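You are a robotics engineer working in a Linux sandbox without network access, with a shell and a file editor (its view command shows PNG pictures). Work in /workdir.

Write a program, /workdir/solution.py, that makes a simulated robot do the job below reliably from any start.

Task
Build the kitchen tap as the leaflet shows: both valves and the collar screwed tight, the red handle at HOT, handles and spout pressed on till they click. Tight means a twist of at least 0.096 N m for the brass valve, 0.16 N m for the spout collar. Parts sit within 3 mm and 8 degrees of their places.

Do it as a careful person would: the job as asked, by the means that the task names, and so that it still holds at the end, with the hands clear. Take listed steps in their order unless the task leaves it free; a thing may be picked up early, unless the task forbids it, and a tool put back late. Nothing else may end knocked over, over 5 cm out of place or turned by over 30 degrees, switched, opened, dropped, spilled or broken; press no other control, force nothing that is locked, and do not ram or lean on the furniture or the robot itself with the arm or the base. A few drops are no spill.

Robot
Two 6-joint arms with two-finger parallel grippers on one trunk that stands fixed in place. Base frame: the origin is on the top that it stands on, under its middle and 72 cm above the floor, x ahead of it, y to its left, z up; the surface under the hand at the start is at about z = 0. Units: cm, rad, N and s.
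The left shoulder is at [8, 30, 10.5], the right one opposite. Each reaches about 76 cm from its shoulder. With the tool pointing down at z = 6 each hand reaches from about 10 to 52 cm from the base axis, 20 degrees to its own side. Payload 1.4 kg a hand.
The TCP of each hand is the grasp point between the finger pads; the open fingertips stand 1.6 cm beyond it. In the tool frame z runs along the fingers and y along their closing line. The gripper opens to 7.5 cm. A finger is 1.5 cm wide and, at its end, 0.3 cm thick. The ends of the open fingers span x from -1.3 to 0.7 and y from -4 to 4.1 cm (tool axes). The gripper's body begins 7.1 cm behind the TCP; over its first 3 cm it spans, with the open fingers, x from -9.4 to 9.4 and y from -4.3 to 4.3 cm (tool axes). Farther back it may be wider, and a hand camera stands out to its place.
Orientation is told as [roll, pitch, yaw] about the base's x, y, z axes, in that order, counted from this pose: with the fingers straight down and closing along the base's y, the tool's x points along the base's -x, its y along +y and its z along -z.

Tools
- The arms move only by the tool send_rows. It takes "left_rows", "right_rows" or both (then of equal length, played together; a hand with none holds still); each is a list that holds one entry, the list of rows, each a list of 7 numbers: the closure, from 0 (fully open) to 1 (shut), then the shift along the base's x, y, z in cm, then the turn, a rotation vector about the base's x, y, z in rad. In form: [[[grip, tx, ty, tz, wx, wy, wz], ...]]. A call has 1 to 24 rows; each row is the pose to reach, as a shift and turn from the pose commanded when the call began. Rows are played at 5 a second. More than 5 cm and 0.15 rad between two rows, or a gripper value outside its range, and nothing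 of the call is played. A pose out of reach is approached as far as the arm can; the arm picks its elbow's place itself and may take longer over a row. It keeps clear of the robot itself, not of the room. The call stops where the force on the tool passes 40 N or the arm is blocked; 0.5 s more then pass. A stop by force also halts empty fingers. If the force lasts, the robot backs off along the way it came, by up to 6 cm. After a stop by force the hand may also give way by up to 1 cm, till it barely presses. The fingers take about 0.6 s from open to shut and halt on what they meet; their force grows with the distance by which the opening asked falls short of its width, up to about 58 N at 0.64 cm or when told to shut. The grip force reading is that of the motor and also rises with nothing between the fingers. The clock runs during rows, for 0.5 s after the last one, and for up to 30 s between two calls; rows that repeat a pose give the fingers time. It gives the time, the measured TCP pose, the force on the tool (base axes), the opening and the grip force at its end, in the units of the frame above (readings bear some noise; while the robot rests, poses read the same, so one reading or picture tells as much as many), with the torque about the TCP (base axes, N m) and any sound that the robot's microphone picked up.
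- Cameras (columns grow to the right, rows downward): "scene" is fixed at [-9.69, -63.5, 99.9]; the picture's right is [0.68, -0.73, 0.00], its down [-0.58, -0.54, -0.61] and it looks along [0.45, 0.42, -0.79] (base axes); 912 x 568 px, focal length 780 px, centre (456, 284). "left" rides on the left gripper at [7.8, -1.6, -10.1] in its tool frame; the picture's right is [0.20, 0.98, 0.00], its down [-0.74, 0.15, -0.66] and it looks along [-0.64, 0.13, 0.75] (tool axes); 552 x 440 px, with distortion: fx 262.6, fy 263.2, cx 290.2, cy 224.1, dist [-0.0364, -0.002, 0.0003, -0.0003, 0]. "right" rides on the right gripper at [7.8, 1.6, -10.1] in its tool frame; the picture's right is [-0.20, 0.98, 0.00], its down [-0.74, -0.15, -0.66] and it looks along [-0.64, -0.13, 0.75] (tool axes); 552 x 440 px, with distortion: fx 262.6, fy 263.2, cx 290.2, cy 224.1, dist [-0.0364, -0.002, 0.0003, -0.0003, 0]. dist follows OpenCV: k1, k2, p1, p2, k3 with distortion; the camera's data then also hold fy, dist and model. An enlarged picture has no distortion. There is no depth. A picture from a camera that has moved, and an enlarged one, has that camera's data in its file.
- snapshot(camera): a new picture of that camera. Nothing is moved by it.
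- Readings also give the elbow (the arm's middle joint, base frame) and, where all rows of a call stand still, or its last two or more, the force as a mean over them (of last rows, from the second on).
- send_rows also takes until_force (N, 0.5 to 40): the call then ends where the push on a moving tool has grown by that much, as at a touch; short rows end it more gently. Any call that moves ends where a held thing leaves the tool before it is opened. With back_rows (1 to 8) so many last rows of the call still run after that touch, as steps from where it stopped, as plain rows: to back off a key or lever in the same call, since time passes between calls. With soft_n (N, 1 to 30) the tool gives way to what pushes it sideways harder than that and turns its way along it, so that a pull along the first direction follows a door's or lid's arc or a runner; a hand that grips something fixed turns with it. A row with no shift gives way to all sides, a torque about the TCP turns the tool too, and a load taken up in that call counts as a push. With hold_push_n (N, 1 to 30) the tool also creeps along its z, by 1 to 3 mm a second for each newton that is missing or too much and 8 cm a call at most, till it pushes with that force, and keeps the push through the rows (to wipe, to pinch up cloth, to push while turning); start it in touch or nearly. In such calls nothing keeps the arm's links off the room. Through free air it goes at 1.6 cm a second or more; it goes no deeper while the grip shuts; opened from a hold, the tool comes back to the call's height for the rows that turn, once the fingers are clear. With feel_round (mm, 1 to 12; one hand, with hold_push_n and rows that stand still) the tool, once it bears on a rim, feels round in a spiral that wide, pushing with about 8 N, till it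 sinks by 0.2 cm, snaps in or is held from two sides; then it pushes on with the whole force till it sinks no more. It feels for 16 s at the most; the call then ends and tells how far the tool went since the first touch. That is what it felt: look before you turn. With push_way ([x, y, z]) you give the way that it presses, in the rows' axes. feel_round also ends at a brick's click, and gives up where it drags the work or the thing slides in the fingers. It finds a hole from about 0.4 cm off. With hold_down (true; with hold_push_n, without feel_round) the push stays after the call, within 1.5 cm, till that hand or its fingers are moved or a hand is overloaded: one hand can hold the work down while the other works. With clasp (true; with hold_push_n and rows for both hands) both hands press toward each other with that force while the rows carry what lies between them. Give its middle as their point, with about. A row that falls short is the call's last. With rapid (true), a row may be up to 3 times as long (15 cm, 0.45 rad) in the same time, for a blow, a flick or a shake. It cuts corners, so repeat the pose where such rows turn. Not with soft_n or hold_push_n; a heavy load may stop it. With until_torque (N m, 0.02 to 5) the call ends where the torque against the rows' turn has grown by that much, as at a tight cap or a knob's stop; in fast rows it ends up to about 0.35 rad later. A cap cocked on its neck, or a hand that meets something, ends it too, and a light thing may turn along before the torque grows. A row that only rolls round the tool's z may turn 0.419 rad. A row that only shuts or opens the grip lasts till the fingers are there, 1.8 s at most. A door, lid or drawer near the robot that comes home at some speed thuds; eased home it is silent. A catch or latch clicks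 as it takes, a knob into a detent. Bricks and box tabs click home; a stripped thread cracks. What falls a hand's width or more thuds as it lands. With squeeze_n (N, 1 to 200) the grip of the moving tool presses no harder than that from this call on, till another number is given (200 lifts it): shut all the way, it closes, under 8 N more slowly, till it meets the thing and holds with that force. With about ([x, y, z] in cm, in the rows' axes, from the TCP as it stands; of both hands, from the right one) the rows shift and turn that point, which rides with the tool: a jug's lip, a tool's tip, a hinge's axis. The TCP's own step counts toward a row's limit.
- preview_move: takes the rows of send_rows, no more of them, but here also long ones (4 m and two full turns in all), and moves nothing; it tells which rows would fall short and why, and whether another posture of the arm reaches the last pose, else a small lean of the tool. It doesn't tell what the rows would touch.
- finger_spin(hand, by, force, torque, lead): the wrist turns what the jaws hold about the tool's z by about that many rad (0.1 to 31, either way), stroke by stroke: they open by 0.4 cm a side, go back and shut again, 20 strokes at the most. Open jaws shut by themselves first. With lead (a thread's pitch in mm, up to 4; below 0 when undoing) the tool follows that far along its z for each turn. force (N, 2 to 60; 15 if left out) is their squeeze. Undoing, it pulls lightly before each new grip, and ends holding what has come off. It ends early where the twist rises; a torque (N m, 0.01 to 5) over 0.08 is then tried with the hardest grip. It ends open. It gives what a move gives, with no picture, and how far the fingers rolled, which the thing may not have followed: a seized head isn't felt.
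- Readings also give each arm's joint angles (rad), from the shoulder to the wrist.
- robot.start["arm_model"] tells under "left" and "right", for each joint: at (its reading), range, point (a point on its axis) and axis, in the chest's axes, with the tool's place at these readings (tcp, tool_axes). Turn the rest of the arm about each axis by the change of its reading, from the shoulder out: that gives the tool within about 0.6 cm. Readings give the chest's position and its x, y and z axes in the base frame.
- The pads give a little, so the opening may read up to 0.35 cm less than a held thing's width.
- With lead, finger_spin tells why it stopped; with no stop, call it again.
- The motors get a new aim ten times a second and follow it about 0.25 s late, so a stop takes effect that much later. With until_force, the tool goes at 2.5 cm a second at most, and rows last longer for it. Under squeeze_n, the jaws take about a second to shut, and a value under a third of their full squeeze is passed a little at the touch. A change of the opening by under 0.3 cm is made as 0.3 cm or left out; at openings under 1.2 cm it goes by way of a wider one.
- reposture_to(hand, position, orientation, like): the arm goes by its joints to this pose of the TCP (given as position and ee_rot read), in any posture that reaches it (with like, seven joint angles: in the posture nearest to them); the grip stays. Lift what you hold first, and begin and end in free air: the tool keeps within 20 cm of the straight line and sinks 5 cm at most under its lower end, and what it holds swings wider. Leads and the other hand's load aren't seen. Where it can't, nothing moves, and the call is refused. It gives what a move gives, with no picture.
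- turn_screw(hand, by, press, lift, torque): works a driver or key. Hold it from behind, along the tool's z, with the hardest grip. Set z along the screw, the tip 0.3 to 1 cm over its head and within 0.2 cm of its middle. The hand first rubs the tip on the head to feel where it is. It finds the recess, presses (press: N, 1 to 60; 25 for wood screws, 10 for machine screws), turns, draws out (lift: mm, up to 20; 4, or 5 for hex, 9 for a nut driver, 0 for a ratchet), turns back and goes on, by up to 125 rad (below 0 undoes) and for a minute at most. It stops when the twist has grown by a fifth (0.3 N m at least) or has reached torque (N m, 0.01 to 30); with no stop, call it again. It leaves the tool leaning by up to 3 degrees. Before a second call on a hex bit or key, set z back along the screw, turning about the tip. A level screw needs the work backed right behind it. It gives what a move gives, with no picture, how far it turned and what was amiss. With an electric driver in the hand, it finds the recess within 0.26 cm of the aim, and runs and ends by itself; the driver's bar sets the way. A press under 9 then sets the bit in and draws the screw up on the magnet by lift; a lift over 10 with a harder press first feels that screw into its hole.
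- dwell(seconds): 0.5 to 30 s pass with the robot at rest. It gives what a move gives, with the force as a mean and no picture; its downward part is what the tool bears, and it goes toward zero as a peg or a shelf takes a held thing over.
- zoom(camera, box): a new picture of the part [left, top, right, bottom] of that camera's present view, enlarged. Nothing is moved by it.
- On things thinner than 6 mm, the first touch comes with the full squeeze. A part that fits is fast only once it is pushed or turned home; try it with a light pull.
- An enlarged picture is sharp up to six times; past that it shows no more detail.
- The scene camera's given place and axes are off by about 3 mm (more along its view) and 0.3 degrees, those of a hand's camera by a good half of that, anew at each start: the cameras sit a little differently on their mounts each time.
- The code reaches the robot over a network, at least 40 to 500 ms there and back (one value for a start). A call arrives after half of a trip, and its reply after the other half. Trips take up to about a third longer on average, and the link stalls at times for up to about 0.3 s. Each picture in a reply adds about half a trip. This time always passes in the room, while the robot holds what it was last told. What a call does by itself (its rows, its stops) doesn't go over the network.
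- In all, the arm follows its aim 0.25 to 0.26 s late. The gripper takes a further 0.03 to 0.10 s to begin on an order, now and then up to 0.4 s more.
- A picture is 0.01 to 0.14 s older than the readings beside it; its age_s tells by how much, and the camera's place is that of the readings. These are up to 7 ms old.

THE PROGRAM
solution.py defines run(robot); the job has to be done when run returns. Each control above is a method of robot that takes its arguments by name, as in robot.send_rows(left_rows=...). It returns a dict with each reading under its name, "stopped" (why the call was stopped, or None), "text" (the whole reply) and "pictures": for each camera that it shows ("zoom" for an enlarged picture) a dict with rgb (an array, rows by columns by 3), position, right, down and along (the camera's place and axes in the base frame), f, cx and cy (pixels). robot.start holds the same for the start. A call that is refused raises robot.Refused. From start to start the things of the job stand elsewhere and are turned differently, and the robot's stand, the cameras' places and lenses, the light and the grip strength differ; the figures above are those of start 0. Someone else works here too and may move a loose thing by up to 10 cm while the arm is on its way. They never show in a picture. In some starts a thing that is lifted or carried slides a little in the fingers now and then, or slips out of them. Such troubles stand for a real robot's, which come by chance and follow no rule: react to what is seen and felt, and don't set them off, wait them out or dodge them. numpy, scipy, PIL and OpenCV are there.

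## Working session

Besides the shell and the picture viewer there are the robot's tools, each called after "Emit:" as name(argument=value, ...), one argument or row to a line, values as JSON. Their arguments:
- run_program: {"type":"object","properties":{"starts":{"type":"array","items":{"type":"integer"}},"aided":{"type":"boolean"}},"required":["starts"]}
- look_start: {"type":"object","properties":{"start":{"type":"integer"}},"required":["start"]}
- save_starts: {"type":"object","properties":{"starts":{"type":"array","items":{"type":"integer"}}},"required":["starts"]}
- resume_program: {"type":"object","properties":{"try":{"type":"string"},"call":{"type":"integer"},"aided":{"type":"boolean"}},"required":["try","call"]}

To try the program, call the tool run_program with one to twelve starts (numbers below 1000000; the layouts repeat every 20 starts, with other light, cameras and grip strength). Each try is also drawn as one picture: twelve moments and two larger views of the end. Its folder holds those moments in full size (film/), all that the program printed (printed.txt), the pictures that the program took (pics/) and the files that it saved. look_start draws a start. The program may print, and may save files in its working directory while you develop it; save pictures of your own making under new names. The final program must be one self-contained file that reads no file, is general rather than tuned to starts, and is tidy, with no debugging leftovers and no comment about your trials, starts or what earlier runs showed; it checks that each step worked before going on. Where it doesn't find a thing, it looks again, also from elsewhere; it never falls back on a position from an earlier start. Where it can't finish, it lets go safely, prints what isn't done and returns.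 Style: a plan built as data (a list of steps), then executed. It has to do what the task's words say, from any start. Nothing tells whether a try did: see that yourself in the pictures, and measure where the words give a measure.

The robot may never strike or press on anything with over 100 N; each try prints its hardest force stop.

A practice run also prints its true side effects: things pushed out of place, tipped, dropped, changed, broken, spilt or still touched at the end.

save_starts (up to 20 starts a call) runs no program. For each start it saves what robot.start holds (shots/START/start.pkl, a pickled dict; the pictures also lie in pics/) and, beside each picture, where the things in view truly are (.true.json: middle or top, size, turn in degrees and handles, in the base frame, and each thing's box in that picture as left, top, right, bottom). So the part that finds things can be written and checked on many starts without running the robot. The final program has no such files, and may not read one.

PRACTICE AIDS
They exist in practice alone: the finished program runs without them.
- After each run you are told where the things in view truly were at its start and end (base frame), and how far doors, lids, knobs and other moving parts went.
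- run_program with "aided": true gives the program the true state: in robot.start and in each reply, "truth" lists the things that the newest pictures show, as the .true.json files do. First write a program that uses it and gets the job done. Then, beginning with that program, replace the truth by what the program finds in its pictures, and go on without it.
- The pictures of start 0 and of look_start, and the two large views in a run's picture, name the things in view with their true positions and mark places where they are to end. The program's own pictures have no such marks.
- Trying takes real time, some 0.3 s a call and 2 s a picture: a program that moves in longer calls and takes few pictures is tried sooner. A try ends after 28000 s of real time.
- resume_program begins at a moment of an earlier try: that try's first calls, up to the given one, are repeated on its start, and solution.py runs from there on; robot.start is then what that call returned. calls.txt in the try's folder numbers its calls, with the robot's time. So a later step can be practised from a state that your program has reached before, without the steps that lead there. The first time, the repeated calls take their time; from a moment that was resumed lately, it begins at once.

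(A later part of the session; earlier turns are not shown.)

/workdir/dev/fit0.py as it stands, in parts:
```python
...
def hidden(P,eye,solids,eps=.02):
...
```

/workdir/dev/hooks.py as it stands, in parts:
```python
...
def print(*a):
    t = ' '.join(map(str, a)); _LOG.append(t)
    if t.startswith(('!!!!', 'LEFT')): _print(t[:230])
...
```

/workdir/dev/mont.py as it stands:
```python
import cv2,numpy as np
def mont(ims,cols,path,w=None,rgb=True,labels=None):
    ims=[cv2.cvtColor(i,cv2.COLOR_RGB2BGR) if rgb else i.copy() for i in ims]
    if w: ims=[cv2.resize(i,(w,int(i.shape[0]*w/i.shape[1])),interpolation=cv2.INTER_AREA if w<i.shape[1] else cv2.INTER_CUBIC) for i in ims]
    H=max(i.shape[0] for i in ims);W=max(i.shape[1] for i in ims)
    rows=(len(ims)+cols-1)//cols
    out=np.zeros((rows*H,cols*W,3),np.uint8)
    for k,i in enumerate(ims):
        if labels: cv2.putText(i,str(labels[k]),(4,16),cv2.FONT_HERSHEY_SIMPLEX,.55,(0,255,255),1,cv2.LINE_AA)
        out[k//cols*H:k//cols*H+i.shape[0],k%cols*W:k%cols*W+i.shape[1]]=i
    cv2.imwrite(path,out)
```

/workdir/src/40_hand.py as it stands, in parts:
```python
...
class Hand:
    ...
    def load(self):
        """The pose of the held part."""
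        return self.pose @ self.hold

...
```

Emit:
run_program(
  starts=[136,137,138,139,140,141,142,143,154,174,149,152],
)

```text
start 136: the program ran to its end; ended at 2416 s after 1132 calls; force stops 0; side effects: none; picture: runs/036_start136/film.png
truly, at the start (base frame, cm): valve shroud middle [24.0, -26.8, 2.1], turned -90.0 degrees; valve shroud middle [27.5, -33.2, 2.1], turned -90.0 degrees; spout bush middle [25.0, -5.5, 2.6], turned -90.0 degrees; brass valve middle [35.5, 13.0, 3.9], turned -90.0 degrees; red tap handle middle [42.5, 19.7, 2.7], turned -90.0 degrees; brass valve middle [42.8, 13.0, 3.9], turned -90.0 degrees; blue tap handle middle [38.3, 25.7, 2.7], turned -90.0 degrees; spout collar middle [25.0, 2.0, 2.3], turned -90.0 degrees; swan neck spout middle [33.2, -27.0, 3.4], turned -125.0 degrees; tap leaflet middle [61.5, -43.9, 13.3], turned -90.0 degrees; tap body middle [36.5, -4.0, 6.0], turned -90.0 degrees; tap kit board middle [32.5, -4.0, 1.4], turned -90.0 degrees; vice jaw middle [41.4, 64.0, 9.3], slid to -0.2 (shut -0.2, open 5.5); worktop end piece middle [72.0, 45.0, 19.4], turned 0.0 degrees; vice handle middle [29.3, 64.0, 5.7], turned to 0.0 degrees (shut 0.0, open 4900.0); orange t-shirt middle [7.7, -59.7, 4.4], its own corners (two of the hem, then the upper outer ends) [[-1.7, -60.5, 0.3], [8.7, -57.9, 0.2], [-0.4, -72.6, 1.2], [0.8, -53.8, 0.1]], the middle of its top edge [18.7, -62.9, 0.5], 12% lying open
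truly, at the end (base frame, cm): valve shroud middle [36.5, 4.4, 10.5], turned -108.0 degrees; valve shroud middle [36.5, -12.6, 10.5], turned -49.0 degrees; brass valve middle [36.5, -12.5, 10.1], turned -91.0 degrees; red tap handle middle [36.6, 4.5, 13.0], turned -116.0 degrees; brass valve middle [36.6, 4.5, 10.1], turned -90.0 degrees; blue tap handle middle [36.5, -12.5, 13.0], turned -136.0 degrees; spout collar middle [36.5, -4.0, 10.5], turned -111.0 degrees; swan neck spout middle [30.1, -3.9, 19.4], turned -91.0 degrees; vice handle middle [29.3, 64.0, 5.7], turned to 0.0 degrees (shut 0.0, open 4900.0); orange t-shirt middle [7.7, -59.7, 4.4], its own corners (two of the hem, then the upper outer ends) [[-1.7, -60.5, 0.3], [8.7, -57.9, 0.2], [-0.4, -72.6, 1.2], [0.8, -53.8, 0.1]], the middle of its top edge [18.7, -62.9, 0.5], 12% lying open; vice jaw middle [41.4, 64.0, 9.3], slid to -0.2 (shut -0.2, open 5.5); tap leaflet middle [61.5, -43.9, 13.3], turned -90.0 degrees; tap body middle [36.5, -4.0, 6.0], turned -90.0 degrees; tap kit board middle [32.5, -4.0, 1.4], turned -90.0 degrees
truly, parts that move: vice jaw slides from -2 (shut) to 55 (open) mm: -2 at the start, -2 to -2 on the way, -2 at the end; vice handle turns from 0 (shut) to 4900 (open) degrees: 0 at the start, 0 to 0 on the way, 0 at the end
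valve at COLD: tightened with 0.47 N m
valve at COLD: done
valve at HOT: tightened with 0.56 N m
valve at HOT: done
shroud at HOT: the right arm was stopped: stopped in row 6 (right hand): the held thing left the tool; the commanded pose is now the measured one
shroud at HOT: the shroud is not where it was
shroud at HOT: done
shroud at COLD: done
red handle at HOT: done
blue handle at COLD: done
limiter at middle: done
bush at middle: done
collar at middle: tightened with 0.47 N m
collar at middle: done
spout at middle: done
The tap is built.

start 137: the program ran to its end; ended at 2351 s after 1019 calls; force stops 0; side effects: none; picture: runs/036_start137/film.png
truly, at the start (base frame, cm): valve shroud middle [24.0, -26.8, 2.1], turned -90.0 degrees; valve shroud middle [27.5, -33.2, 2.1], turned -90.0 degrees; spout bush middle [25.0, -5.5, 2.6], turned -90.0 degrees; brass valve middle [35.5, 13.0, 3.9], turned -90.0 degrees; red tap handle middle [42.5, 19.7, 2.7], turned -90.0 degrees; brass valve middle [42.8, 13.0, 3.9], turned -90.0 degrees; blue tap handle middle [38.3, 25.7, 2.7], turned -90.0 degrees; spout collar middle [25.0, 2.0, 2.3], turned -90.0 degrees; swan neck spout middle [33.2, -27.0, 3.4], turned -125.0 degrees; tap leaflet middle [60.6, -44.5, 13.3], turned -87.0 degrees; tap body middle [36.5, -4.0, 6.0], turned -90.0 degrees; tap kit board middle [32.5, -4.0, 1.4], turned -90.0 degrees; vice jaw middle [41.4, 64.0, 9.3], slid to -0.2 (shut -0.2, open 5.5); worktop end piece middle [72.0, 45.0, 19.4], turned 0.0 degrees; vice handle middle [29.3, 64.0, 5.7], turned to 0.0 degrees (shut 0.0, open 4900.0)
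truly, at the end (base frame, cm): valve shroud middle [36.6, 4.5, 10.5], turned -97.0 degrees; valve shroud middle [36.4, -12.5, 10.5], turned -47.0 degrees; brass valve middle [36.5, -12.5, 10.1], turned -90.0 degrees; red tap handle middle [36.6, 4.5, 13.0], turned -117.0 degrees; brass valve middle [36.6, 4.5, 10.1], turned -91.0 degrees; blue tap handle middle [36.5, -12.5, 13.0], turned -136.0 degrees; spout collar middle [36.5, -4.0, 10.5], turned -138.0 degrees; swan neck spout middle [30.1, -4.0, 19.4], turned -90.0 degrees; vice handle middle [29.3, 64.0, 5.7], turned to 0.0 degrees (shut 0.0, open 4900.0); vice jaw middle [41.4, 64.0, 9.3], slid to -0.2 (shut -0.2, open 5.5); orange t-shirt middle [7.7, -59.7, 4.4], its own corners (two of the hem, then the upper outer ends) [[-1.7, -60.5, 0.3], [8.7, -57.9, 0.2], [-0.4, -72.6, 1.2], [0.8, -53.8, 0.1]], the middle of its top edge [18.7, -62.9, 0.5], 12% lying open; tap leaflet middle [60.6, -44.5, 13.3], turned -87.0 degrees; tap body middle [36.5, -4.0, 6.0], turned -90.0 degrees; tap kit board middle [32.5, -4.0, 1.4], turned -90.0 degrees
truly, parts that move: vice jaw slides from -2 (shut) to 55 (open) mm: -2 at the start, -2 to -2 on the way, -2 at the end; vice handle turns from 0 (shut) to 4900 (open) degrees: 0 at the start, 0 to 0 on the way, 0 at the end
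valve at COLD: tightened with 0.51 N m
valve at COLD: done
valve at HOT: tightened with 0.65 N m
valve at HOT: done
shroud at HOT: done
shroud at COLD: done
red handle at HOT: done
blue handle at COLD: done
limiter at middle: done
bush at middle: done
collar at middle: tightened with 0.69 N m
collar at middle: done
spout at middle: done
The tap is built.

start 138: the program ran to its end; ended at 2141 s after 1026 calls; force stops 0; side effects: none; picture: runs/036_start138/film.png
truly, at the start (base frame, cm): valve shroud middle [24.0, -26.8, 2.1], turned -90.0 degrees; valve shroud middle [27.5, -33.2, 2.1], turned -90.0 degrees; flow limiter middle [25.0, -13.0, 1.8], turned -90.0 degrees; spout bush middle [25.0, -5.5, 2.6], turned -90.0 degrees; brass valve middle [35.5, 13.0, 3.9], turned -90.0 degrees; red tap handle middle [42.5, 19.7, 2.7], turned -90.0 degrees; brass valve middle [42.8, 13.0, 3.9], turned -90.0 degrees; blue tap handle middle [38.3, 25.7, 2.7], turned -90.0 degrees; spout collar middle [25.0, 2.0, 2.3], turned -90.0 degrees; swan neck spout middle [33.2, -27.0, 3.4], turned -125.0 degrees; tap leaflet middle [58.0, -43.9, 13.3], turned -90.0 degrees; tap body middle [36.5, -4.0, 6.0], turned -90.0 degrees; tap kit board middle [32.5, -4.0, 1.4], turned -90.0 degrees; vice jaw middle [41.4, 64.0, 9.3], slid to -0.2 (shut -0.2, open 5.5); worktop end piece middle [72.0, 45.0, 19.4], turned 0.0 degrees; orange t-shirt middle [7.7, -59.7, 4.4], its own corners (two of the hem, then the upper outer ends) [[-1.7, -60.5, 0.3], [8.7, -57.9, 0.2], [-0.4, -72.6, 1.2], [0.8, -53.8, 0.1]], the middle of its top edge [18.7, -62.9, 0.5], 12% lying open
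truly, at the end (base frame, cm): valve shroud middle [36.6, 4.4, 10.5], turned -95.0 degrees; valve shroud middle [36.5, -12.6, 10.5], turned -50.0 degrees; brass valve middle [36.5, -12.5, 10.1], turned -90.0 degrees; red tap handle middle [36.6, 4.5, 13.0], turned -113.0 degrees; brass valve middle [36.6, 4.5, 10.1], turned -91.0 degrees; blue tap handle middle [36.5, -12.5, 13.0], turned -137.0 degrees; spout collar middle [36.6, -4.0, 10.5], turned -138.0 degrees; swan neck spout middle [30.1, -4.1, 19.4], turned -90.0 degrees; orange t-shirt middle [7.7, -59.7, 4.4], its own corners (two of the hem, then the upper outer ends) [[-1.7, -60.5, 0.3], [8.7, -57.9, 0.2], [-0.4, -72.6, 1.2], [0.8, -53.8, 0.1]], the middle of its top edge [18.7, -62.9, 0.5], 12% lying open; vice jaw middle [41.4, 64.0, 9.3], slid to -0.2 (shut -0.2, open 5.5); tap leaflet middle [58.0, -43.9, 13.3], turned -90.0 degrees; tap body middle [36.6, -4.0, 6.0], turned -90.0 degrees; tap kit board middle [32.5, -4.0, 1.4], turned -90.0 degrees
truly, parts that move: vice jaw slides from -2 (shut) to 55 (open) mm: -2 at the start, -2 to -2 on the way, -2 at the end
valve at COLD: tightened with 0.57 N m
valve at COLD: done
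valve at HOT: tightened with 0.44 N m
valve at HOT: done
shroud at HOT: done
shroud at COLD: done
red handle at HOT: done
blue handle at COLD: done
limiter at middle: done
bush at middle: done
collar at middle: tightened with 0.57 N m
collar at middle: done
spout at middle: done
The tap is built.

start 139: the program ran to its end; ended at 2337 s after 982 calls; force stops 0; side effects: none; picture: runs/036_start139/film.png
truly, at the start (base frame, cm): valve shroud middle [24.0, -26.8, 2.1], turned -90.0 degrees; valve shroud middle [27.5, -33.2, 2.1], turned -90.0 degrees; flow limiter middle [25.0, -13.0, 1.8], turned -90.0 degrees; spout bush middle [25.0, -5.5, 2.6], turned -90.0 degrees; brass valve middle [35.5, 13.0, 3.9], turned -90.0 degrees; red tap handle middle [42.5, 19.7, 2.7], turned -90.0 degrees; brass valve middle [42.8, 13.0, 3.9], turned -90.0 degrees; blue tap handle middle [38.3, 25.7, 2.7], turned -90.0 degrees; spout collar middle [25.0, 2.0, 2.3], turned -90.0 degrees; swan neck spout middle [33.2, -27.0, 3.4], turned -125.0 degrees; tap leaflet middle [58.4, -44.3, 13.3], turned -91.0 degrees; tap body middle [36.5, -4.0, 6.0], turned -90.0 degrees; tap kit board middle [32.5, -4.0, 1.4], turned -90.0 degrees; vice jaw middle [41.4, 64.0, 9.3], slid to -0.2 (shut -0.2, open 5.5); worktop end piece middle [72.0, 45.0, 19.4], turned 0.0 degrees; orange t-shirt middle [7.7, -59.7, 4.4], its own corners (two of the hem, then the upper outer ends) [[-1.7, -60.5, 0.3], [8.7, -57.9, 0.2], [-0.4, -72.6, 1.2], [0.8, -53.8, 0.1]], the middle of its top edge [18.7, -62.9, 0.5], 12% lying open
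truly, at the end (base frame, cm): valve shroud middle [36.6, 4.6, 10.5], turned -7.0 degrees; valve shroud middle [36.6, -12.5, 10.5], turned -50.0 degrees; brass valve middle [36.5, -12.4, 10.1], turned -91.0 degrees; red tap handle middle [36.6, 4.6, 13.0], turned -114.0 degrees; brass valve middle [36.6, 4.6, 10.1], turned -90.0 degrees; blue tap handle middle [36.5, -12.4, 13.0], turned -135.0 degrees; spout collar middle [36.5, -3.9, 10.5], turned -124.0 degrees; swan neck spout middle [30.1, -3.9, 19.4], turned -90.0 degrees; orange t-shirt middle [7.7, -59.7, 4.4], its own corners (two of the hem, then the upper outer ends) [[-1.7, -60.5, 0.3], [8.7, -57.9, 0.2], [-0.4, -72.6, 1.2], [0.8, -53.8, 0.1]], the middle of its top edge [18.7, -62.9, 0.5], 12% lying open; vice jaw middle [41.4, 64.0, 9.3], slid to -0.2 (shut -0.2, open 5.5); tap leaflet middle [58.4, -44.3, 13.3], turned -91.0 degrees; tap body middle [36.5, -3.9, 6.0], turned -90.0 degrees; tap kit board middle [32.5, -4.0, 1.4], turned -90.0 degrees
truly, parts that move: vice jaw slides from -2 (shut) to 55 (open) mm: -2 at the start, -2 to -2 on the way, -2 at the end
valve at COLD: tightened with 0.63 N m
valve at COLD: done
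valve at HOT: tightened with 0.52 N m
valve at HOT: done
shroud at HOT: done
shroud at COLD: done
red handle at HOT: done
blue handle at COLD: done
limiter at middle: done
bush at middle: done
collar at middle: tightened with 0.70 N m
collar at middle: done
spout at middle: done
The tap is built.

start 140: the program ran to its end; ended at 2311 s after 1105 calls; force stops 0; side effects: none; picture: runs/036_start140/film.png
truly, at the start (base frame, cm): valve shroud middle [24.0, -26.8, 2.1], turned -90.0 degrees; valve shroud middle [27.5, -33.2, 2.1], turned -90.0 degrees; spout bush middle [25.0, -5.5, 2.6], turned -90.0 degrees; brass valve middle [35.5, 13.0, 3.9], turned -90.0 degrees; red tap handle middle [42.5, 19.7, 2.7], turned -90.0 degrees; brass valve middle [42.8, 13.0, 3.9], turned -90.0 degrees; blue tap handle middle [38.3, 25.7, 2.7], turned -90.0 degrees; spout collar middle [25.0, 2.0, 2.3], turned -90.0 degrees; swan neck spout middle [33.2, -27.0, 3.4], turned -125.0 degrees; tap leaflet middle [60.2, -45.4, 13.3], turned -90.0 degrees; tap body middle [36.5, -4.0, 6.0], turned -90.0 degrees; tap kit board middle [32.5, -4.0, 1.4], turned -90.0 degrees; vice jaw middle [41.4, 64.0, 9.3], slid to -0.2 (shut -0.2, open 5.5); worktop end piece middle [72.0, 45.0, 19.4], turned 0.0 degrees; vice handle middle [29.3, 64.0, 5.7], turned to 0.0 degrees (shut 0.0, open 4900.0); orange t-shirt middle [7.7, -59.7, 4.4], its own corners (two of the hem, then the upper outer ends) [[-1.7, -60.5, 0.3], [8.7, -57.9, 0.2], [-0.4, -72.6, 1.2], [0.8, -53.8, 0.1]], the middle of its top edge [18.7, -62.9, 0.5], 12% lying open
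truly, at the end (base frame, cm): valve shroud middle [36.6, 4.5, 10.5], turned -96.0 degrees; valve shroud middle [36.5, -12.4, 10.5], turned -49.0 degrees; brass valve middle [36.5, -12.4, 10.1], turned -89.0 degrees; red tap handle middle [36.6, 4.6, 13.0], turned -118.0 degrees; brass valve middle [36.6, 4.6, 10.1], turned -91.0 degrees; blue tap handle middle [36.5, -12.4, 13.0], turned -135.0 degrees; spout collar middle [36.5, -3.9, 10.5], turned -139.0 degrees; swan neck spout middle [30.1, -3.9, 19.4], turned -90.0 degrees; vice handle middle [29.3, 64.0, 5.7], turned to 0.0 degrees (shut 0.0, open 4900.0); orange t-shirt middle [7.7, -59.7, 4.4], its own corners (two of the hem, then the upper outer ends) [[-1.7, -60.5, 0.3], [8.7, -57.9, 0.2], [-0.4, -72.6, 1.2], [0.8, -53.8, 0.1]], the middle of its top edge [18.7, -62.9, 0.5], 12% lying open; vice jaw middle [41.4, 64.0, 9.3], slid to -0.2 (shut -0.2, open 5.5); tap leaflet middle [60.2, -45.4, 13.3], turned -90.0 degrees; tap body middle [36.5, -3.9, 6.0], turned -90.0 degrees; tap kit board middle [32.5, -3.9, 1.4], turned -90.0 degrees
truly, parts that move: vice jaw slides from -2 (shut) to 55 (open) mm: -2 at the start, -2 to -2 on the way, -2 at the end; vice handle turns from 0 (shut) to 4900 (open) degrees: 0 at the start, 0 to 0 on the way, 0 at the end
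valve at COLD: tightened with 0.49 N m
valve at COLD: done
valve at HOT: tightened with 0.63 N m
valve at HOT: done
shroud at HOT: done
shroud at COLD: done
red handle at HOT: done
blue handle at COLD: done
limiter at middle: done
bush at middle: done
collar at middle: tightened with 0.57 N m
collar at middle: done
spout at middle: the right arm was stopped: stopped in row 6 (right hand): the held thing left the tool; the commanded pose is now the measured one
spout at middle: done
The tap is built.

start 141: the program ran to its end; ended at 2535 s after 1205 calls; force stops 0; side effects: none; picture: runs/036_start141/film.png
truly, at the start (base frame, cm): valve shroud middle [24.0, -26.8, 2.1], turned -90.0 degrees; valve shroud middle [27.5, -33.2, 2.1], turned -90.0 degrees; brass valve middle [35.5, 13.0, 3.9], turned -90.0 degrees; red tap handle middle [42.5, 19.7, 2.7], turned -90.0 degrees; brass valve middle [42.8, 13.0, 3.9], turned -90.0 degrees; blue tap handle middle [38.3, 25.7, 2.7], turned -90.0 degrees; spout collar middle [25.0, 2.0, 2.3], turned -90.0 degrees; swan neck spout middle [33.2, -27.0, 3.4], turned -125.0 degrees; tap leaflet middle [59.2, -45.4, 13.3], turned -86.0 degrees; tap body middle [36.5, -4.0, 6.0], turned -90.0 degrees; tap kit board middle [32.5, -4.0, 1.4], turned -90.0 degrees; vice jaw middle [41.4, 64.0, 9.3], slid to -0.2 (shut -0.2, open 5.5); worktop end piece middle [72.0, 45.0, 19.4], turned 0.0 degrees; vice handle middle [29.3, 64.0, 5.7], turned to 0.0 degrees (shut 0.0, open 4900.0)
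truly, at the end (base frame, cm): valve shroud middle [36.5, 4.6, 10.5], turned -5.0 degrees; valve shroud middle [36.6, -12.4, 10.5], turned -47.0 degrees; brass valve middle [36.5, -12.4, 10.1], turned -90.0 degrees; red tap handle middle [36.6, 4.6, 13.0], turned -113.0 degrees; brass valve middle [36.6, 4.6, 10.1], turned -91.0 degrees; blue tap handle middle [36.5, -12.4, 13.0], turned -135.0 degrees; spout collar middle [36.5, -3.9, 10.5], turned -73.0 degrees; swan neck spout middle [30.1, -4.1, 19.4], turned -89.0 degrees; orange t-shirt middle [7.7, -59.7, 4.4], its own corners (two of the hem, then the upper outer ends) [[-1.7, -60.5, 0.3], [8.7, -57.9, 0.2], [-0.4, -72.6, 1.2], [0.8, -53.8, 0.1]], the middle of its top edge [18.7, -62.9, 0.5], 12% lying open; vice handle middle [29.3, 64.0, 5.7], turned to 0.0 degrees (shut 0.0, open 4900.0); tap leaflet middle [59.2, -45.4, 13.3], turned -86.0 degrees; vice jaw middle [41.4, 64.0, 9.3], slid to -0.2 (shut -0.2, open 5.5); tap body middle [36.5, -3.9, 6.0], turned -90.0 degrees; tap kit board middle [32.5, -4.0, 1.4], turned -90.0 degrees
truly, parts that move: vice jaw slides from -2 (shut) to 55 (open) mm: -2 at the start, -2 to -2 on the way, -2 at the end; vice handle turns from 0 (shut) to 4900 (open) degrees: 0 at the start, 0 to 0 on the way, 0 at the end
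valve at COLD: tightened with 0.39 N m
valve at COLD: done
valve at HOT: tightened with 0.55 N m
valve at HOT: done
shroud at HOT: done
shroud at COLD: done
red handle at HOT: done
blue handle at COLD: done
limiter at middle: done
bush at middle: done
collar at middle: the right arm was stopped: stopped in row 5 (right hand): the held thing left the tool; the commanded pose is now the measured one
collar at middle: the left arm was stopped: stopped in row 4 (left hand): the held thing left the tool; the commanded pose is now the measured one
collar at middle: tightened with 0.53 N m
collar at middle: done
spout at middle: done
The tap is built.

start 142: the program ran to its end; ended at 2427 s after 1032 calls; force stops 0; side effects: none; picture: runs/036_start142/film.png
truly, at the start (base frame, cm): valve shroud middle [24.0, -26.8, 2.1], turned -90.0 degrees; valve shroud middle [27.5, -33.2, 2.1], turned -90.0 degrees; spout bush middle [25.0, -5.5, 2.6], turned -90.0 degrees; brass valve middle [35.5, 13.0, 3.9], turned -90.0 degrees; red tap handle middle [42.5, 19.7, 2.7], turned -90.0 degrees; brass valve middle [42.8, 13.0, 3.9], turned -90.0 degrees; blue tap handle middle [38.3, 25.7, 2.7], turned -90.0 degrees; spout collar middle [25.0, 2.0, 2.3], turned -90.0 degrees; swan neck spout middle [33.2, -27.0, 3.4], turned -125.0 degrees; tap leaflet middle [60.0, -44.3, 13.3], turned -88.0 degrees; tap body middle [36.5, -4.0, 6.0], turned -90.0 degrees; tap kit board middle [32.5, -4.0, 1.4], turned -90.0 degrees; vice jaw middle [41.4, 64.0, 9.3], slid to -0.2 (shut -0.2, open 5.5); worktop end piece middle [72.0, 45.0, 19.4], turned 0.0 degrees; vice handle middle [29.3, 64.0, 5.7], turned to 0.0 degrees (shut 0.0, open 4900.0); orange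 t-shirt middle [7.7, -59.7, 4.4], its own corners (two of the hem, then the upper outer ends) [[-1.7, -60.5, 0.3], [8.7, -57.9, 0.2], [-0.4, -72.6, 1.2], [0.8, -53.8, 0.1]], the middle of its top edge [18.7, -62.9, 0.5], 12% lying open
truly, at the end (base frame, cm): valve shroud middle [36.5, 4.5, 10.5], turned -97.0 degrees; valve shroud middle [36.5, -12.6, 10.5], turned -50.0 degrees; brass valve middle [36.5, -12.5, 10.1], turned -90.0 degrees; red tap handle middle [36.6, 4.5, 13.0], turned -115.0 degrees; brass valve middle [36.6, 4.5, 10.1], turned -91.0 degrees; blue tap handle middle [36.5, -12.5, 13.0], turned -135.0 degrees; spout collar middle [36.5, -4.0, 10.5], turned -79.0 degrees; swan neck spout middle [30.1, -4.0, 19.4], turned -90.0 degrees; vice handle middle [29.3, 64.0, 5.7], turned to 0.0 degrees (shut 0.0, open 4900.0); vice jaw middle [41.4, 64.0, 9.3], slid to -0.2 (shut -0.2, open 5.5); orange t-shirt middle [7.7, -59.7, 4.4], its own corners (two of the hem, then the upper outer ends) [[-1.7, -60.5, 0.3], [8.7, -57.9, 0.2], [-0.4, -72.6, 1.2], [0.8, -53.8, 0.1]], the middle of its top edge [18.7, -62.9, 0.5], 12% lying open; tap leaflet middle [60.0, -44.3, 13.3], turned -88.0 degrees; tap body middle [36.5, -4.0, 6.0], turned -90.0 degrees; tap kit board middle [32.5, -4.0, 1.4], turned -90.0 degrees
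truly, parts that move: vice jaw slides from -2 (shut) to 55 (open) mm: -2 at the start, -2 to -2 on the way, -2 at the end; vice handle turns from 0 (shut) to 4900 (open) degrees: 0 at the start, 0 to 0 on the way, 0 at the end
valve at COLD: tightened with 0.50 N m
valve at COLD: done
valve at HOT: tightened with 0.56 N m
valve at HOT: done
shroud at HOT: done
shroud at COLD: done
red handle at HOT: done
blue handle at COLD: done
limiter at middle: done
bush at middle: done
collar at middle: tightened with 0.61 N m
collar at middle: done
spout at middle: done
The tap is built.

start 143: the program ran to its end; ended at 2510 s after 1087 calls; force stops 0; side effects: none; picture: runs/036_start143/film.png
truly, at the start (base frame, cm): valve shroud middle [24.0, -26.8, 2.1], turned -90.0 degrees; valve shroud middle [27.5, -33.2, 2.1], turned -90.0 degrees; spout bush middle [25.0, -5.5, 2.6], turned -90.0 degrees; brass valve middle [35.5, 13.0, 3.9], turned -90.0 degrees; red tap handle middle [42.5, 19.7, 2.7], turned -90.0 degrees; brass valve middle [42.8, 13.0, 3.9], turned -90.0 degrees; blue tap handle middle [38.3, 25.7, 2.7], turned -90.0 degrees; spout collar middle [25.0, 2.0, 2.3], turned -90.0 degrees; swan neck spout middle [33.2, -27.0, 3.4], turned -125.0 degrees; tap leaflet middle [59.9, -43.7, 13.3], turned -93.0 degrees; tap body middle [36.5, -4.0, 6.0], turned -90.0 degrees; tap kit board middle [32.5, -4.0, 1.4], turned -90.0 degrees; vice jaw middle [41.4, 64.0, 9.3], slid to -0.2 (shut -0.2, open 5.5); worktop end piece middle [72.0, 45.0, 19.4], turned 0.0 degrees; vice handle middle [29.3, 64.0, 5.7], turned to 0.0 degrees (shut 0.0, open 4900.0)
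truly, at the end (base frame, cm): valve shroud middle [36.6, 4.4, 10.5], turned -97.0 degrees; valve shroud middle [36.6, -12.6, 10.5], turned -51.0 degrees; brass valve middle [36.6, -12.6, 10.1], turned -91.0 degrees; red tap handle middle [36.6, 4.4, 13.0], turned -114.0 degrees; brass valve middle [36.6, 4.4, 10.1], turned -91.0 degrees; blue tap handle middle [36.6, -12.6, 13.0], turned -134.0 degrees; spout collar middle [36.6, -4.1, 10.5], turned -124.0 degrees; swan neck spout middle [30.1, -4.2, 19.4], turned -89.0 degrees; vice handle middle [29.3, 64.0, 5.7], turned to 0.0 degrees (shut 0.0, open 4900.0); orange t-shirt middle [7.7, -59.7, 4.4], its own corners (two of the hem, then the upper outer ends) [[-1.7, -60.5, 0.3], [8.7, -57.9, 0.2], [-0.4, -72.6, 1.2], [0.8, -53.8, 0.1]], the middle of its top edge [18.7, -62.9, 0.5], 12% lying open; vice jaw middle [41.4, 64.0, 9.3], slid to -0.2 (shut -0.2, open 5.5); tap leaflet middle [59.9, -43.7, 13.3], turned -93.0 degrees; tap body middle [36.6, -4.1, 6.0], turned -90.0 degrees; tap kit board middle [32.5, -4.0, 1.4], turned -90.0 degrees
truly, parts that move: vice jaw slides from -2 (shut) to 55 (open) mm: -2 at the start, -2 to -2 on the way, -2 at the end; vice handle turns from 0 (shut) to 4900 (open) degrees: 0 at the start, 0 to 0 on the way, 0 at the end
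valve at COLD: tightened with 0.59 N m
valve at COLD: done
valve at HOT: tightened with 0.48 N m
valve at HOT: done
shroud at HOT: done
shroud at COLD: done
red handle at HOT: done
blue handle at COLD: done
limiter at middle: done
bush at middle: done
collar at middle: tightened with 0.67 N m
collar at middle: done
spout at middle: done
The tap is built.

start 154: the program ran to its end; ended at 2309 s after 1032 calls; force stops 0; side effects: none; picture: runs/036_start154/film.png
truly, at the start (base frame, cm): valve shroud middle [24.0, -26.8, 2.1], turned -90.0 degrees; valve shroud middle [27.5, -33.2, 2.1], turned -90.0 degrees; spout bush middle [25.0, -5.5, 2.6], turned -90.0 degrees; brass valve middle [35.5, 13.0, 3.9], turned -90.0 degrees; red tap handle middle [42.5, 19.7, 2.7], turned -90.0 degrees; brass valve middle [42.8, 13.0, 3.9], turned -90.0 degrees; blue tap handle middle [38.3, 25.7, 2.7], turned -90.0 degrees; spout collar middle [25.0, 2.0, 2.3], turned -90.0 degrees; swan neck spout middle [33.2, -27.0, 3.4], turned -125.0 degrees; tap leaflet middle [59.4, -45.5, 13.3], turned -87.0 degrees; tap body middle [36.5, -4.0, 6.0], turned -90.0 degrees; tap kit board middle [32.5, -4.0, 1.4], turned -90.0 degrees; vice jaw middle [41.4, 64.0, 9.3], slid to -0.2 (shut -0.2, open 5.5); worktop end piece middle [72.0, 45.0, 19.4], turned 0.0 degrees; vice handle middle [29.3, 64.0, 5.7], turned to 0.0 degrees (shut 0.0, open 4900.0)
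truly, at the end (base frame, cm): valve shroud middle [36.4, 4.5, 10.5], turned -7.0 degrees; valve shroud middle [36.5, -12.5, 10.5], turned -51.0 degrees; brass valve middle [36.5, -12.5, 10.1], turned -90.0 degrees; red tap handle middle [36.5, 4.5, 13.0], turned -52.0 degrees; brass valve middle [36.5, 4.5, 10.1], turned -91.0 degrees; blue tap handle middle [36.5, -12.5, 13.0], turned -137.0 degrees; spout collar middle [36.5, -4.0, 10.5], turned -124.0 degrees; swan neck spout middle [30.0, -4.1, 19.4], turned -89.0 degrees; vice handle middle [29.3, 64.0, 5.7], turned to 0.0 degrees (shut 0.0, open 4900.0); orange t-shirt middle [7.7, -59.7, 4.4], its own corners (two of the hem, then the upper outer ends) [[-1.7, -60.5, 0.3], [8.7, -57.9, 0.2], [-0.4, -72.6, 1.2], [0.8, -53.8, 0.1]], the middle of its top edge [18.7, -62.9, 0.5], 12% lying open; vice jaw middle [41.4, 64.0, 9.3], slid to -0.2 (shut -0.2, open 5.5); tap leaflet middle [59.4, -45.5, 13.3], turned -87.0 degrees; tap body middle [36.5, -4.0, 6.0], turned -90.0 degrees; tap kit board middle [32.5, -4.0, 1.4], turned -90.0 degrees
truly, parts that move: vice jaw slides from -2 (shut) to 55 (open) mm: -2 at the start, -2 to -2 on the way, -2 at the end; vice handle turns from 0 (shut) to 4900 (open) degrees: 0 at the start, 0 to 0 on the way, 0 at the end
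valve at COLD: tightened with 0.40 N m
valve at COLD: done
valve at HOT: tightened with 0.52 N m
valve at HOT: done
shroud at HOT: done
shroud at COLD: done
red handle at HOT: the red handle is not where it was
red handle at HOT: done
blue handle at COLD: done
limiter at middle: done
bush at middle: done
collar at middle: tightened with 0.51 N m
collar at middle: done
spout at middle: done
The tap is built.

start 174: the program ran to its end; ended at 3035 s after 1341 calls; force stops 0; side effects: none; picture: runs/036_start174/film.png
truly, at the start (base frame, cm): valve shroud middle [24.0, -26.8, 2.1], turned -90.0 degrees; valve shroud middle [27.5, -33.2, 2.1], turned -90.0 degrees; flow limiter middle [25.0, -13.0, 1.8], turned -90.0 degrees; spout bush middle [25.0, -5.5, 2.6], turned -90.0 degrees; brass valve middle [35.5, 13.0, 3.9], turned -90.0 degrees; red tap handle middle [42.5, 19.7, 2.7], turned -90.0 degrees; brass valve middle [42.8, 13.0, 3.9], turned -90.0 degrees; blue tap handle middle [38.3, 25.7, 2.7], turned -90.0 degrees; spout collar middle [25.0, 2.0, 2.3], turned -90.0 degrees; swan neck spout middle [33.2, -27.0, 3.4], turned -125.0 degrees; tap leaflet middle [59.4, -45.5, 13.3], turned -87.0 degrees; tap body middle [36.5, -4.0, 6.0], turned -90.0 degrees; tap kit board middle [32.5, -4.0, 1.4], turned -90.0 degrees; vice jaw middle [41.4, 64.0, 9.3], slid to -0.2 (shut -0.2, open 5.5); worktop end piece middle [72.0, 45.0, 19.4], turned 0.0 degrees; vice handle middle [29.3, 64.0, 5.7], turned to 0.0 degrees (shut 0.0, open 4900.0)
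truly, at the end (base frame, cm): valve shroud middle [36.6, 4.5, 10.5], turned -89.0 degrees; valve shroud middle [36.5, -12.6, 10.5], turned -51.0 degrees; brass valve middle [36.5, -12.6, 10.1], turned -91.0 degrees; red tap handle middle [36.6, 4.4, 13.0], turned -116.0 degrees; brass valve middle [36.6, 4.4, 10.1], turned -90.0 degrees; blue tap handle middle [36.5, -12.6, 13.0], turned -133.0 degrees; spout collar middle [36.5, -4.1, 10.5], turned -125.0 degrees; swan neck spout middle [30.1, -4.1, 19.4], turned -89.0 degrees; vice handle middle [29.3, 64.0, 5.7], turned to 0.0 degrees (shut 0.0, open 4900.0); orange t-shirt middle [7.7, -59.7, 4.4], its own corners (two of the hem, then the upper outer ends) [[-1.7, -60.5, 0.3], [8.7, -57.9, 0.2], [-0.4, -72.6, 1.2], [0.8, -53.8, 0.1]], the middle of its top edge [18.7, -62.9, 0.5], 12% lying open; vice jaw middle [41.4, 64.0, 9.3], slid to -0.2 (shut -0.2, open 5.5); tap leaflet middle [59.4, -45.5, 13.3], turned -87.0 degrees; tap body middle [36.5, -4.1, 6.0], turned -90.0 degrees; tap kit board middle [32.5, -4.0, 1.4], turned -90.0 degrees
truly, parts that move: vice jaw slides from -2 (shut) to 55 (open) mm: -2 at the start, -2 to -2 on the way, -2 at the end; vice handle turns from 0 (shut) to 4900 (open) degrees: 0 at the start, 0 to 0 on the way, 0 at the end
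valve at COLD: the fingers have caught the valve amiss
valve at COLD: tightened with 0.41 N m
valve at COLD: done
valve at HOT: tightened with 0.58 N m
valve at HOT: done
shroud at HOT: done
shroud at COLD: done
red handle at HOT: done
blue handle at COLD: done
limiter at middle: done
bush at middle: done
collar at middle: tightened with 0.48 N m
collar at middle: done
spout at middle: done
The tap is built.

start 149: the program ran to its end; ended at 2376 s after 1104 calls; force stops 0; side effects: none; picture: runs/036_start149/film.png
truly, at the start (base frame, cm): valve shroud middle [24.0, -26.8, 2.1], turned -90.0 degrees; valve shroud middle [27.5, -33.2, 2.1], turned -90.0 degrees; spout bush middle [25.0, -5.5, 2.6], turned -90.0 degrees; brass valve middle [35.5, 13.0, 3.9], turned -90.0 degrees; red tap handle middle [42.5, 19.7, 2.7], turned -90.0 degrees; brass valve middle [42.8, 13.0, 3.9], turned -90.0 degrees; blue tap handle middle [38.3, 25.7, 2.7], turned -90.0 degrees; spout collar middle [25.0, 2.0, 2.3], turned -90.0 degrees; swan neck spout middle [33.2, -27.0, 3.4], turned -125.0 degrees; tap leaflet middle [57.8, -45.2, 13.3], turned -88.0 degrees; tap body middle [36.5, -4.0, 6.0], turned -90.0 degrees; tap kit board middle [32.5, -4.0, 1.4], turned -90.0 degrees; vice jaw middle [41.4, 64.0, 9.3], slid to -0.2 (shut -0.2, open 5.5); worktop end piece middle [72.0, 45.0, 19.4], turned 0.0 degrees; vice handle middle [29.3, 64.0, 5.7], turned to 0.0 degrees (shut 0.0, open 4900.0); orange t-shirt middle [7.7, -59.7, 4.4], its own corners (two of the hem, then the upper outer ends) [[-1.7, -60.5, 0.3], [8.7, -57.9, 0.2], [-0.4, -72.6, 1.2], [0.8, -53.8, 0.1]], the middle of its top edge [18.7, -62.9, 0.5], 12% lying open
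truly, at the end (base frame, cm): valve shroud middle [36.5, 4.6, 10.5], turned -96.0 degrees; valve shroud middle [36.6, -12.5, 10.5], turned -50.0 degrees; brass valve middle [36.5, -12.4, 10.1], turned -91.0 degrees; red tap handle middle [36.5, 4.6, 13.0], turned -115.0 degrees; brass valve middle [36.5, 4.6, 10.1], turned -91.0 degrees; blue tap handle middle [36.5, -12.4, 13.0], turned -117.0 degrees; spout collar middle [36.5, -3.9, 10.5], turned -79.0 degrees; swan neck spout middle [30.1, -4.1, 19.4], turned -88.0 degrees; vice handle middle [29.3, 64.0, 5.7], turned to 0.0 degrees (shut 0.0, open 4900.0); vice jaw middle [41.4, 64.0, 9.3], slid to -0.2 (shut -0.2, open 5.5); orange t-shirt middle [7.7, -59.7, 4.4], its own corners (two of the hem, then the upper outer ends) [[-1.7, -60.5, 0.3], [8.7, -57.9, 0.2], [-0.4, -72.6, 1.2], [0.8, -53.8, 0.1]], the middle of its top edge [18.7, -62.9, 0.5], 12% lying open; tap leaflet middle [57.8, -45.2, 13.3], turned -88.0 degrees; tap body middle [36.5, -3.9, 6.0], turned -90.0 degrees; tap kit board middle [32.5, -4.0, 1.4], turned -90.0 degrees
truly, parts that move: vice jaw slides from -2 (shut) to 55 (open) mm: -2 at the start, -2 to -2 on the way, -2 at the end; vice handle turns from 0 (shut) to 4900 (open) degrees: 0 at the start, 0 to 0 on the way, 0 at the end
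valve at COLD: tightened with 0.50 N m
valve at COLD: done
valve at HOT: tightened with 0.61 N m
valve at HOT: done
shroud at HOT: done
shroud at COLD: done
red handle at HOT: done
blue handle at COLD: the blue handle is not where it was
blue handle at COLD: done
limiter at middle: done
bush at middle: done
collar at middle: tightened with 0.78 N m
collar at middle: done
spout at middle: done
The tap is built.

start 152: the program ran to its end; ended at 2325 s after 1096 calls; force stops 0; side effects: none; picture: runs/036_start152/film.png
truly, at the start (base frame, cm): valve shroud middle [24.0, -26.8, 2.1], turned -90.0 degrees; valve shroud middle [27.5, -33.2, 2.1], turned -90.0 degrees; spout bush middle [25.0, -5.5, 2.6], turned -90.0 degrees; brass valve middle [35.5, 13.0, 3.9], turned -90.0 degrees; red tap handle middle [42.5, 19.7, 2.7], turned -90.0 degrees; brass valve middle [42.8, 13.0, 3.9], turned -90.0 degrees; blue tap handle middle [38.3, 25.7, 2.7], turned -90.0 degrees; spout collar middle [25.0, 2.0, 2.3], turned -90.0 degrees; swan neck spout middle [33.2, -27.0, 3.4], turned -125.0 degrees; tap leaflet middle [59.6, -43.7, 13.3], turned -90.0 degrees; tap body middle [36.5, -4.0, 6.0], turned -90.0 degrees; tap kit board middle [32.5, -4.0, 1.4], turned -90.0 degrees; vice jaw middle [41.4, 64.0, 9.3], slid to -0.2 (shut -0.2, open 5.5); worktop end piece middle [72.0, 45.0, 19.4], turned 0.0 degrees; vice handle middle [29.3, 64.0, 5.7], turned to 0.0 degrees (shut 0.0, open 4900.0)
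truly, at the end (base frame, cm): valve shroud middle [36.5, 4.6, 10.5], turned -3.0 degrees; valve shroud middle [36.5, -12.4, 10.5], turned -47.0 degrees; brass valve middle [36.6, -12.5, 10.1], turned -91.0 degrees; red tap handle middle [36.6, 4.5, 13.0], turned -115.0 degrees; brass valve middle [36.6, 4.5, 10.1], turned -91.0 degrees; blue tap handle middle [36.6, -12.5, 13.0], turned -135.0 degrees; spout collar middle [36.6, -4.0, 10.5], turned -79.0 degrees; swan neck spout middle [30.1, -4.0, 19.4], turned -89.0 degrees; orange t-shirt middle [7.7, -59.7, 4.4], its own corners (two of the hem, then the upper outer ends) [[-1.7, -60.5, 0.3], [8.7, -57.9, 0.2], [-0.4, -72.6, 1.2], [0.8, -53.8, 0.1]], the middle of its top edge [18.7, -62.9, 0.5], 12% lying open; vice handle middle [29.3, 64.0, 5.7], turned to 0.0 degrees (shut 0.0, open 4900.0); vice jaw middle [41.4, 64.0, 9.3], slid to -0.2 (shut -0.2, open 5.5); tap leaflet middle [59.6, -43.7, 13.3], turned -90.0 degrees; tap body middle [36.6, -4.0, 6.0], turned -90.0 degrees; tap kit board middle [32.5, -4.0, 1.4], turned -90.0 degrees
truly, parts that move: vice jaw slides from -2 (shut) to 55 (open) mm: -2 at the start, -2 to -2 on the way, -2 at the end; vice handle turns from 0 (shut) to 4900 (open) degrees: 0 at the start, 0 to 0 on the way, 0 at the end
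valve at COLD: tightened with 0.48 N m
valve at COLD: done
valve at HOT: tightened with 0.41 N m
valve at HOT: done
shroud at HOT: done
shroud at COLD: done
red handle at HOT: done
blue handle at COLD: done
limiter at middle: done
bush at middle: done
collar at middle: tightened with 0.60 N m
collar at middle: done
spout at middle: done
The tap is built.
```

```bash
cd /workdir; cmp solution.py runs/036_start174/solution.py && echo same; python3 - <<'E'
import sys,glob,os,cv2,json
sys.path.insert(0,'/workdir/dev')
from mont import mont
d='/workdir/runs/036_start174'
calls=[l.split() for l in open(d+'/calls.txt') if l[0].isdigit()]
z=[int(c[0]) for c in calls if c[-1]=='zoom']
fs=sorted(glob.glob(d+'/pics/*_zoom.png'),key=lambda s:int(os.path.basename(s).split('_')[0]))[-len(z):]
import numpy as np
sel=[]
for c0 in np.linspace(20,1335,48):
    i=int(np.argmin([abs(c-c0) for c in z])); sel.append((z[i],fs[i]))
mont([cv2.resize(cv2.cvtColor(cv2.imread(f),cv2.COLOR_BGR2RGB),(220,176),interpolation=cv2.INTER_AREA) for c,f in sel],8,'/workdir/tmp/a.png',labels=[c for c,f in sel])
E
ls runs/036_start174/film
```

```text
same
00_0s.png
01_74s.png
02_169s.png
03_276s.png
04_458s.png
05_711s.png
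06_1088s.png
07_1416s.png
08_1746s.png
09_2041s.png
10_2513s.png
11_3035s.png
```

View /workdir/tmp/a.png

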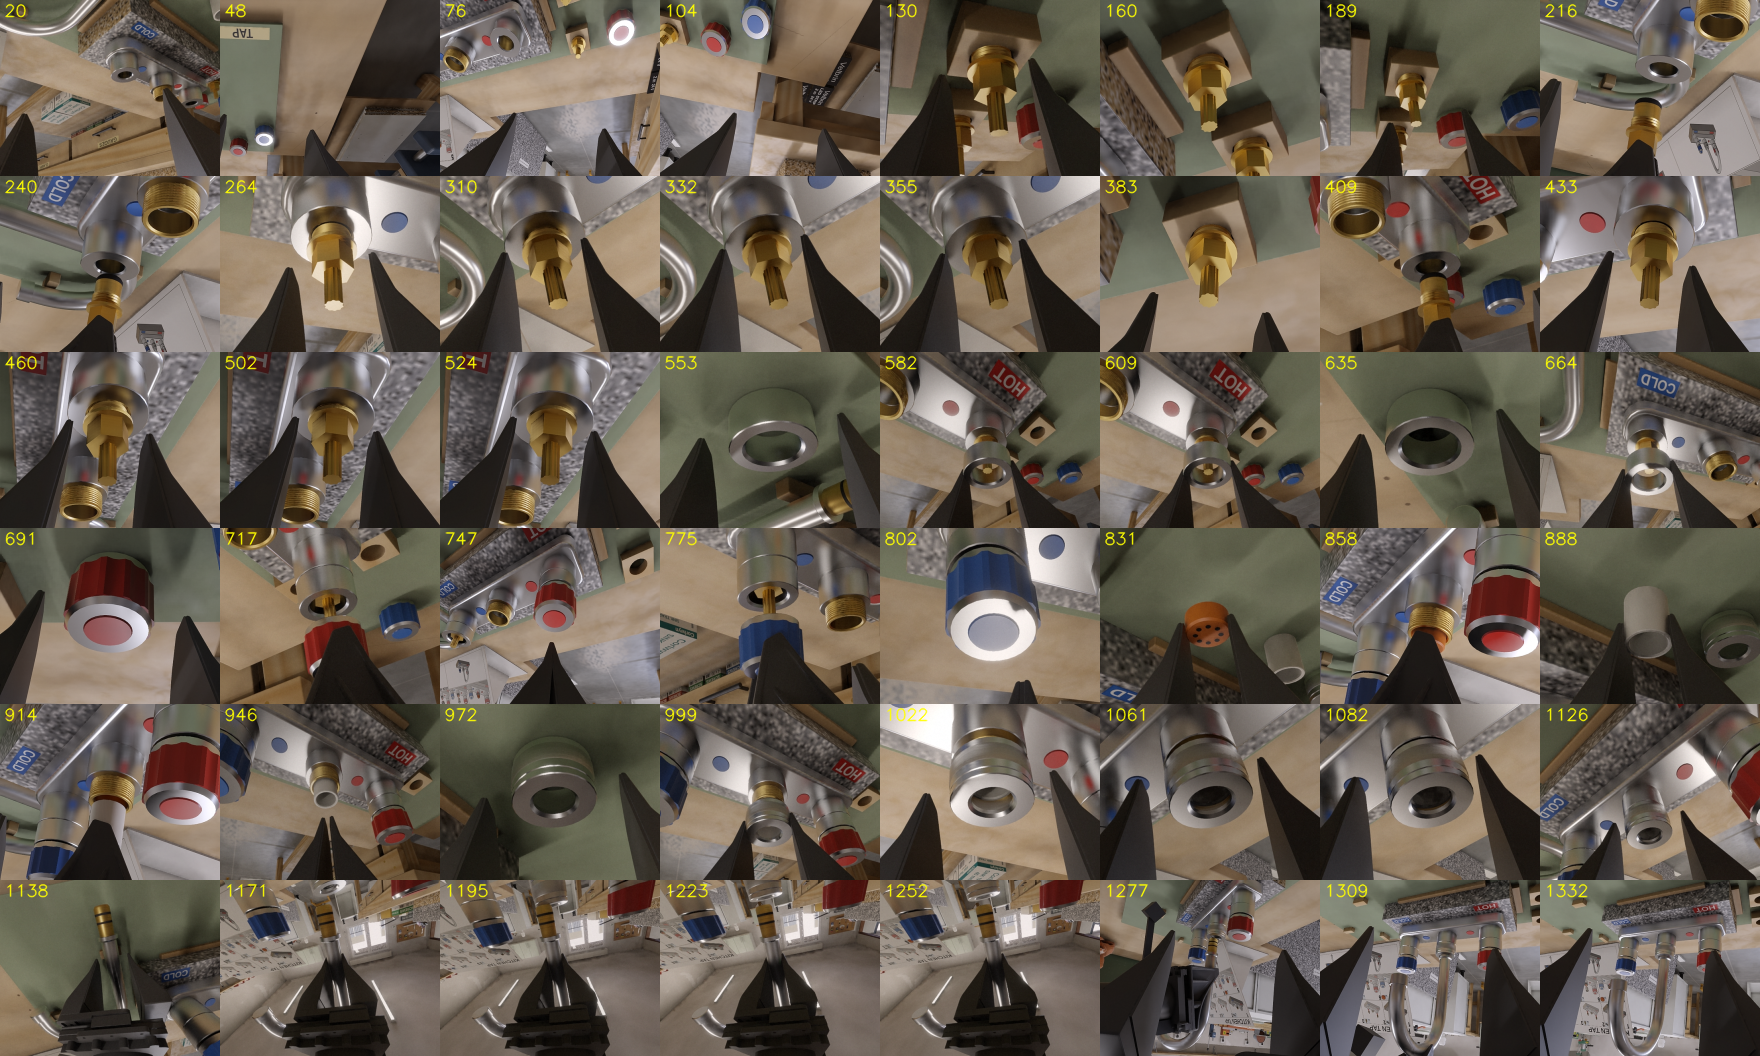

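```bash
cd /workdir; cat > tmp/hidden.py <<'E'
import sys,glob,os,cv2,json,numpy as np
sys.path.insert(0,'/workdir/dev')
from mont import mont
top,low,labels=[],[],[]
for d in sorted(glob.glob(f'/workdir/runs/{sys.argv[1]}_*')):
    fs=sorted(glob.glob(d+'/pics/*_zoom.png'),key=lambda s:int(os.path.basename(s).split('_')[0]))
    js=[json.load(open(f[:-3]+'json')) for f in fs]
    def hit(j,z):
        p,a=np.array(j['position']),np.array(j['along'])
        return p+a*(z-p[2])/a[2]
    def near(i,xy,z,r,f=500): return js[i]['f']>f and np.linalg.norm(hit(js[i],z)[:2]-xy)<r
    half=range(len(fs)//2,len(fs))
    lim=next(i for i in half if near(i,(25,-13),1.8,3.0))
    bush=next(i for i in half if i>lim+8 and near(i,(25,-5.5),2.6,3.0))
    col=next(i for i in half if i>bush+10 and near(i,(25,2),2.3,3.0))
    def crop(i):
        im=cv2.cvtColor(cv2.imread(fs[i]),cv2.COLOR_BGR2RGB); return cv2.resize(im,(276,220),interpolation=cv2.INTER_AREA)
    top.append(crop(bush-1)); low.append(crop(col-1)); labels.append(d.split('start')[1])
mont(top+low,6,'/workdir/tmp/a.png',labels=labels*2)
E
python3 tmp/hidden.py 036
```

```text
Traceback (most recent call last):
  File "/workdir/tmp/hidden.py", line 13, in <module>
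    lim=next(i for i in half if near(i,(25,-13),1.8,3.0))
StopIteration
```

View /workdir/tmp/a.png

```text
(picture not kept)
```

```bash
cd /workdir; python3 - <<'E'
import glob,json
f=sorted(glob.glob('runs/036_start174/pics/*_zoom.json'))[100]; print(json.load(open(f)))
s=open('tmp/hidden.py').read()
s=s.replace("p,a=np.array(j['position']),np.array(j['along'])","p=np.array(j['position']); a=np.array(j['along'])+np.array(j['right'])*(276-j['cx'])/j['f']+np.array(j['down'])*(220-j['cy'])/j['f']")
s=s.replace("range(len(fs)//2,len(fs))","range(int(len(fs)*0.4),len(fs))")
open('tmp/hidden.py','w').write(s)
E
python3 tmp/hidden.py 036 && echo ok
```

```text
{'position': [25.47, -21.95, 16.5], 'right': [0.1088, 0.9917, 0.0685], 'down': [0.9311, -0.1258, 0.3426], 'along': [0.3483, 0.0265, -0.937], 'f': 238.5, 'cx': 292.1, 'cy': 226.3, 'age_s': 0.026}
ok
```

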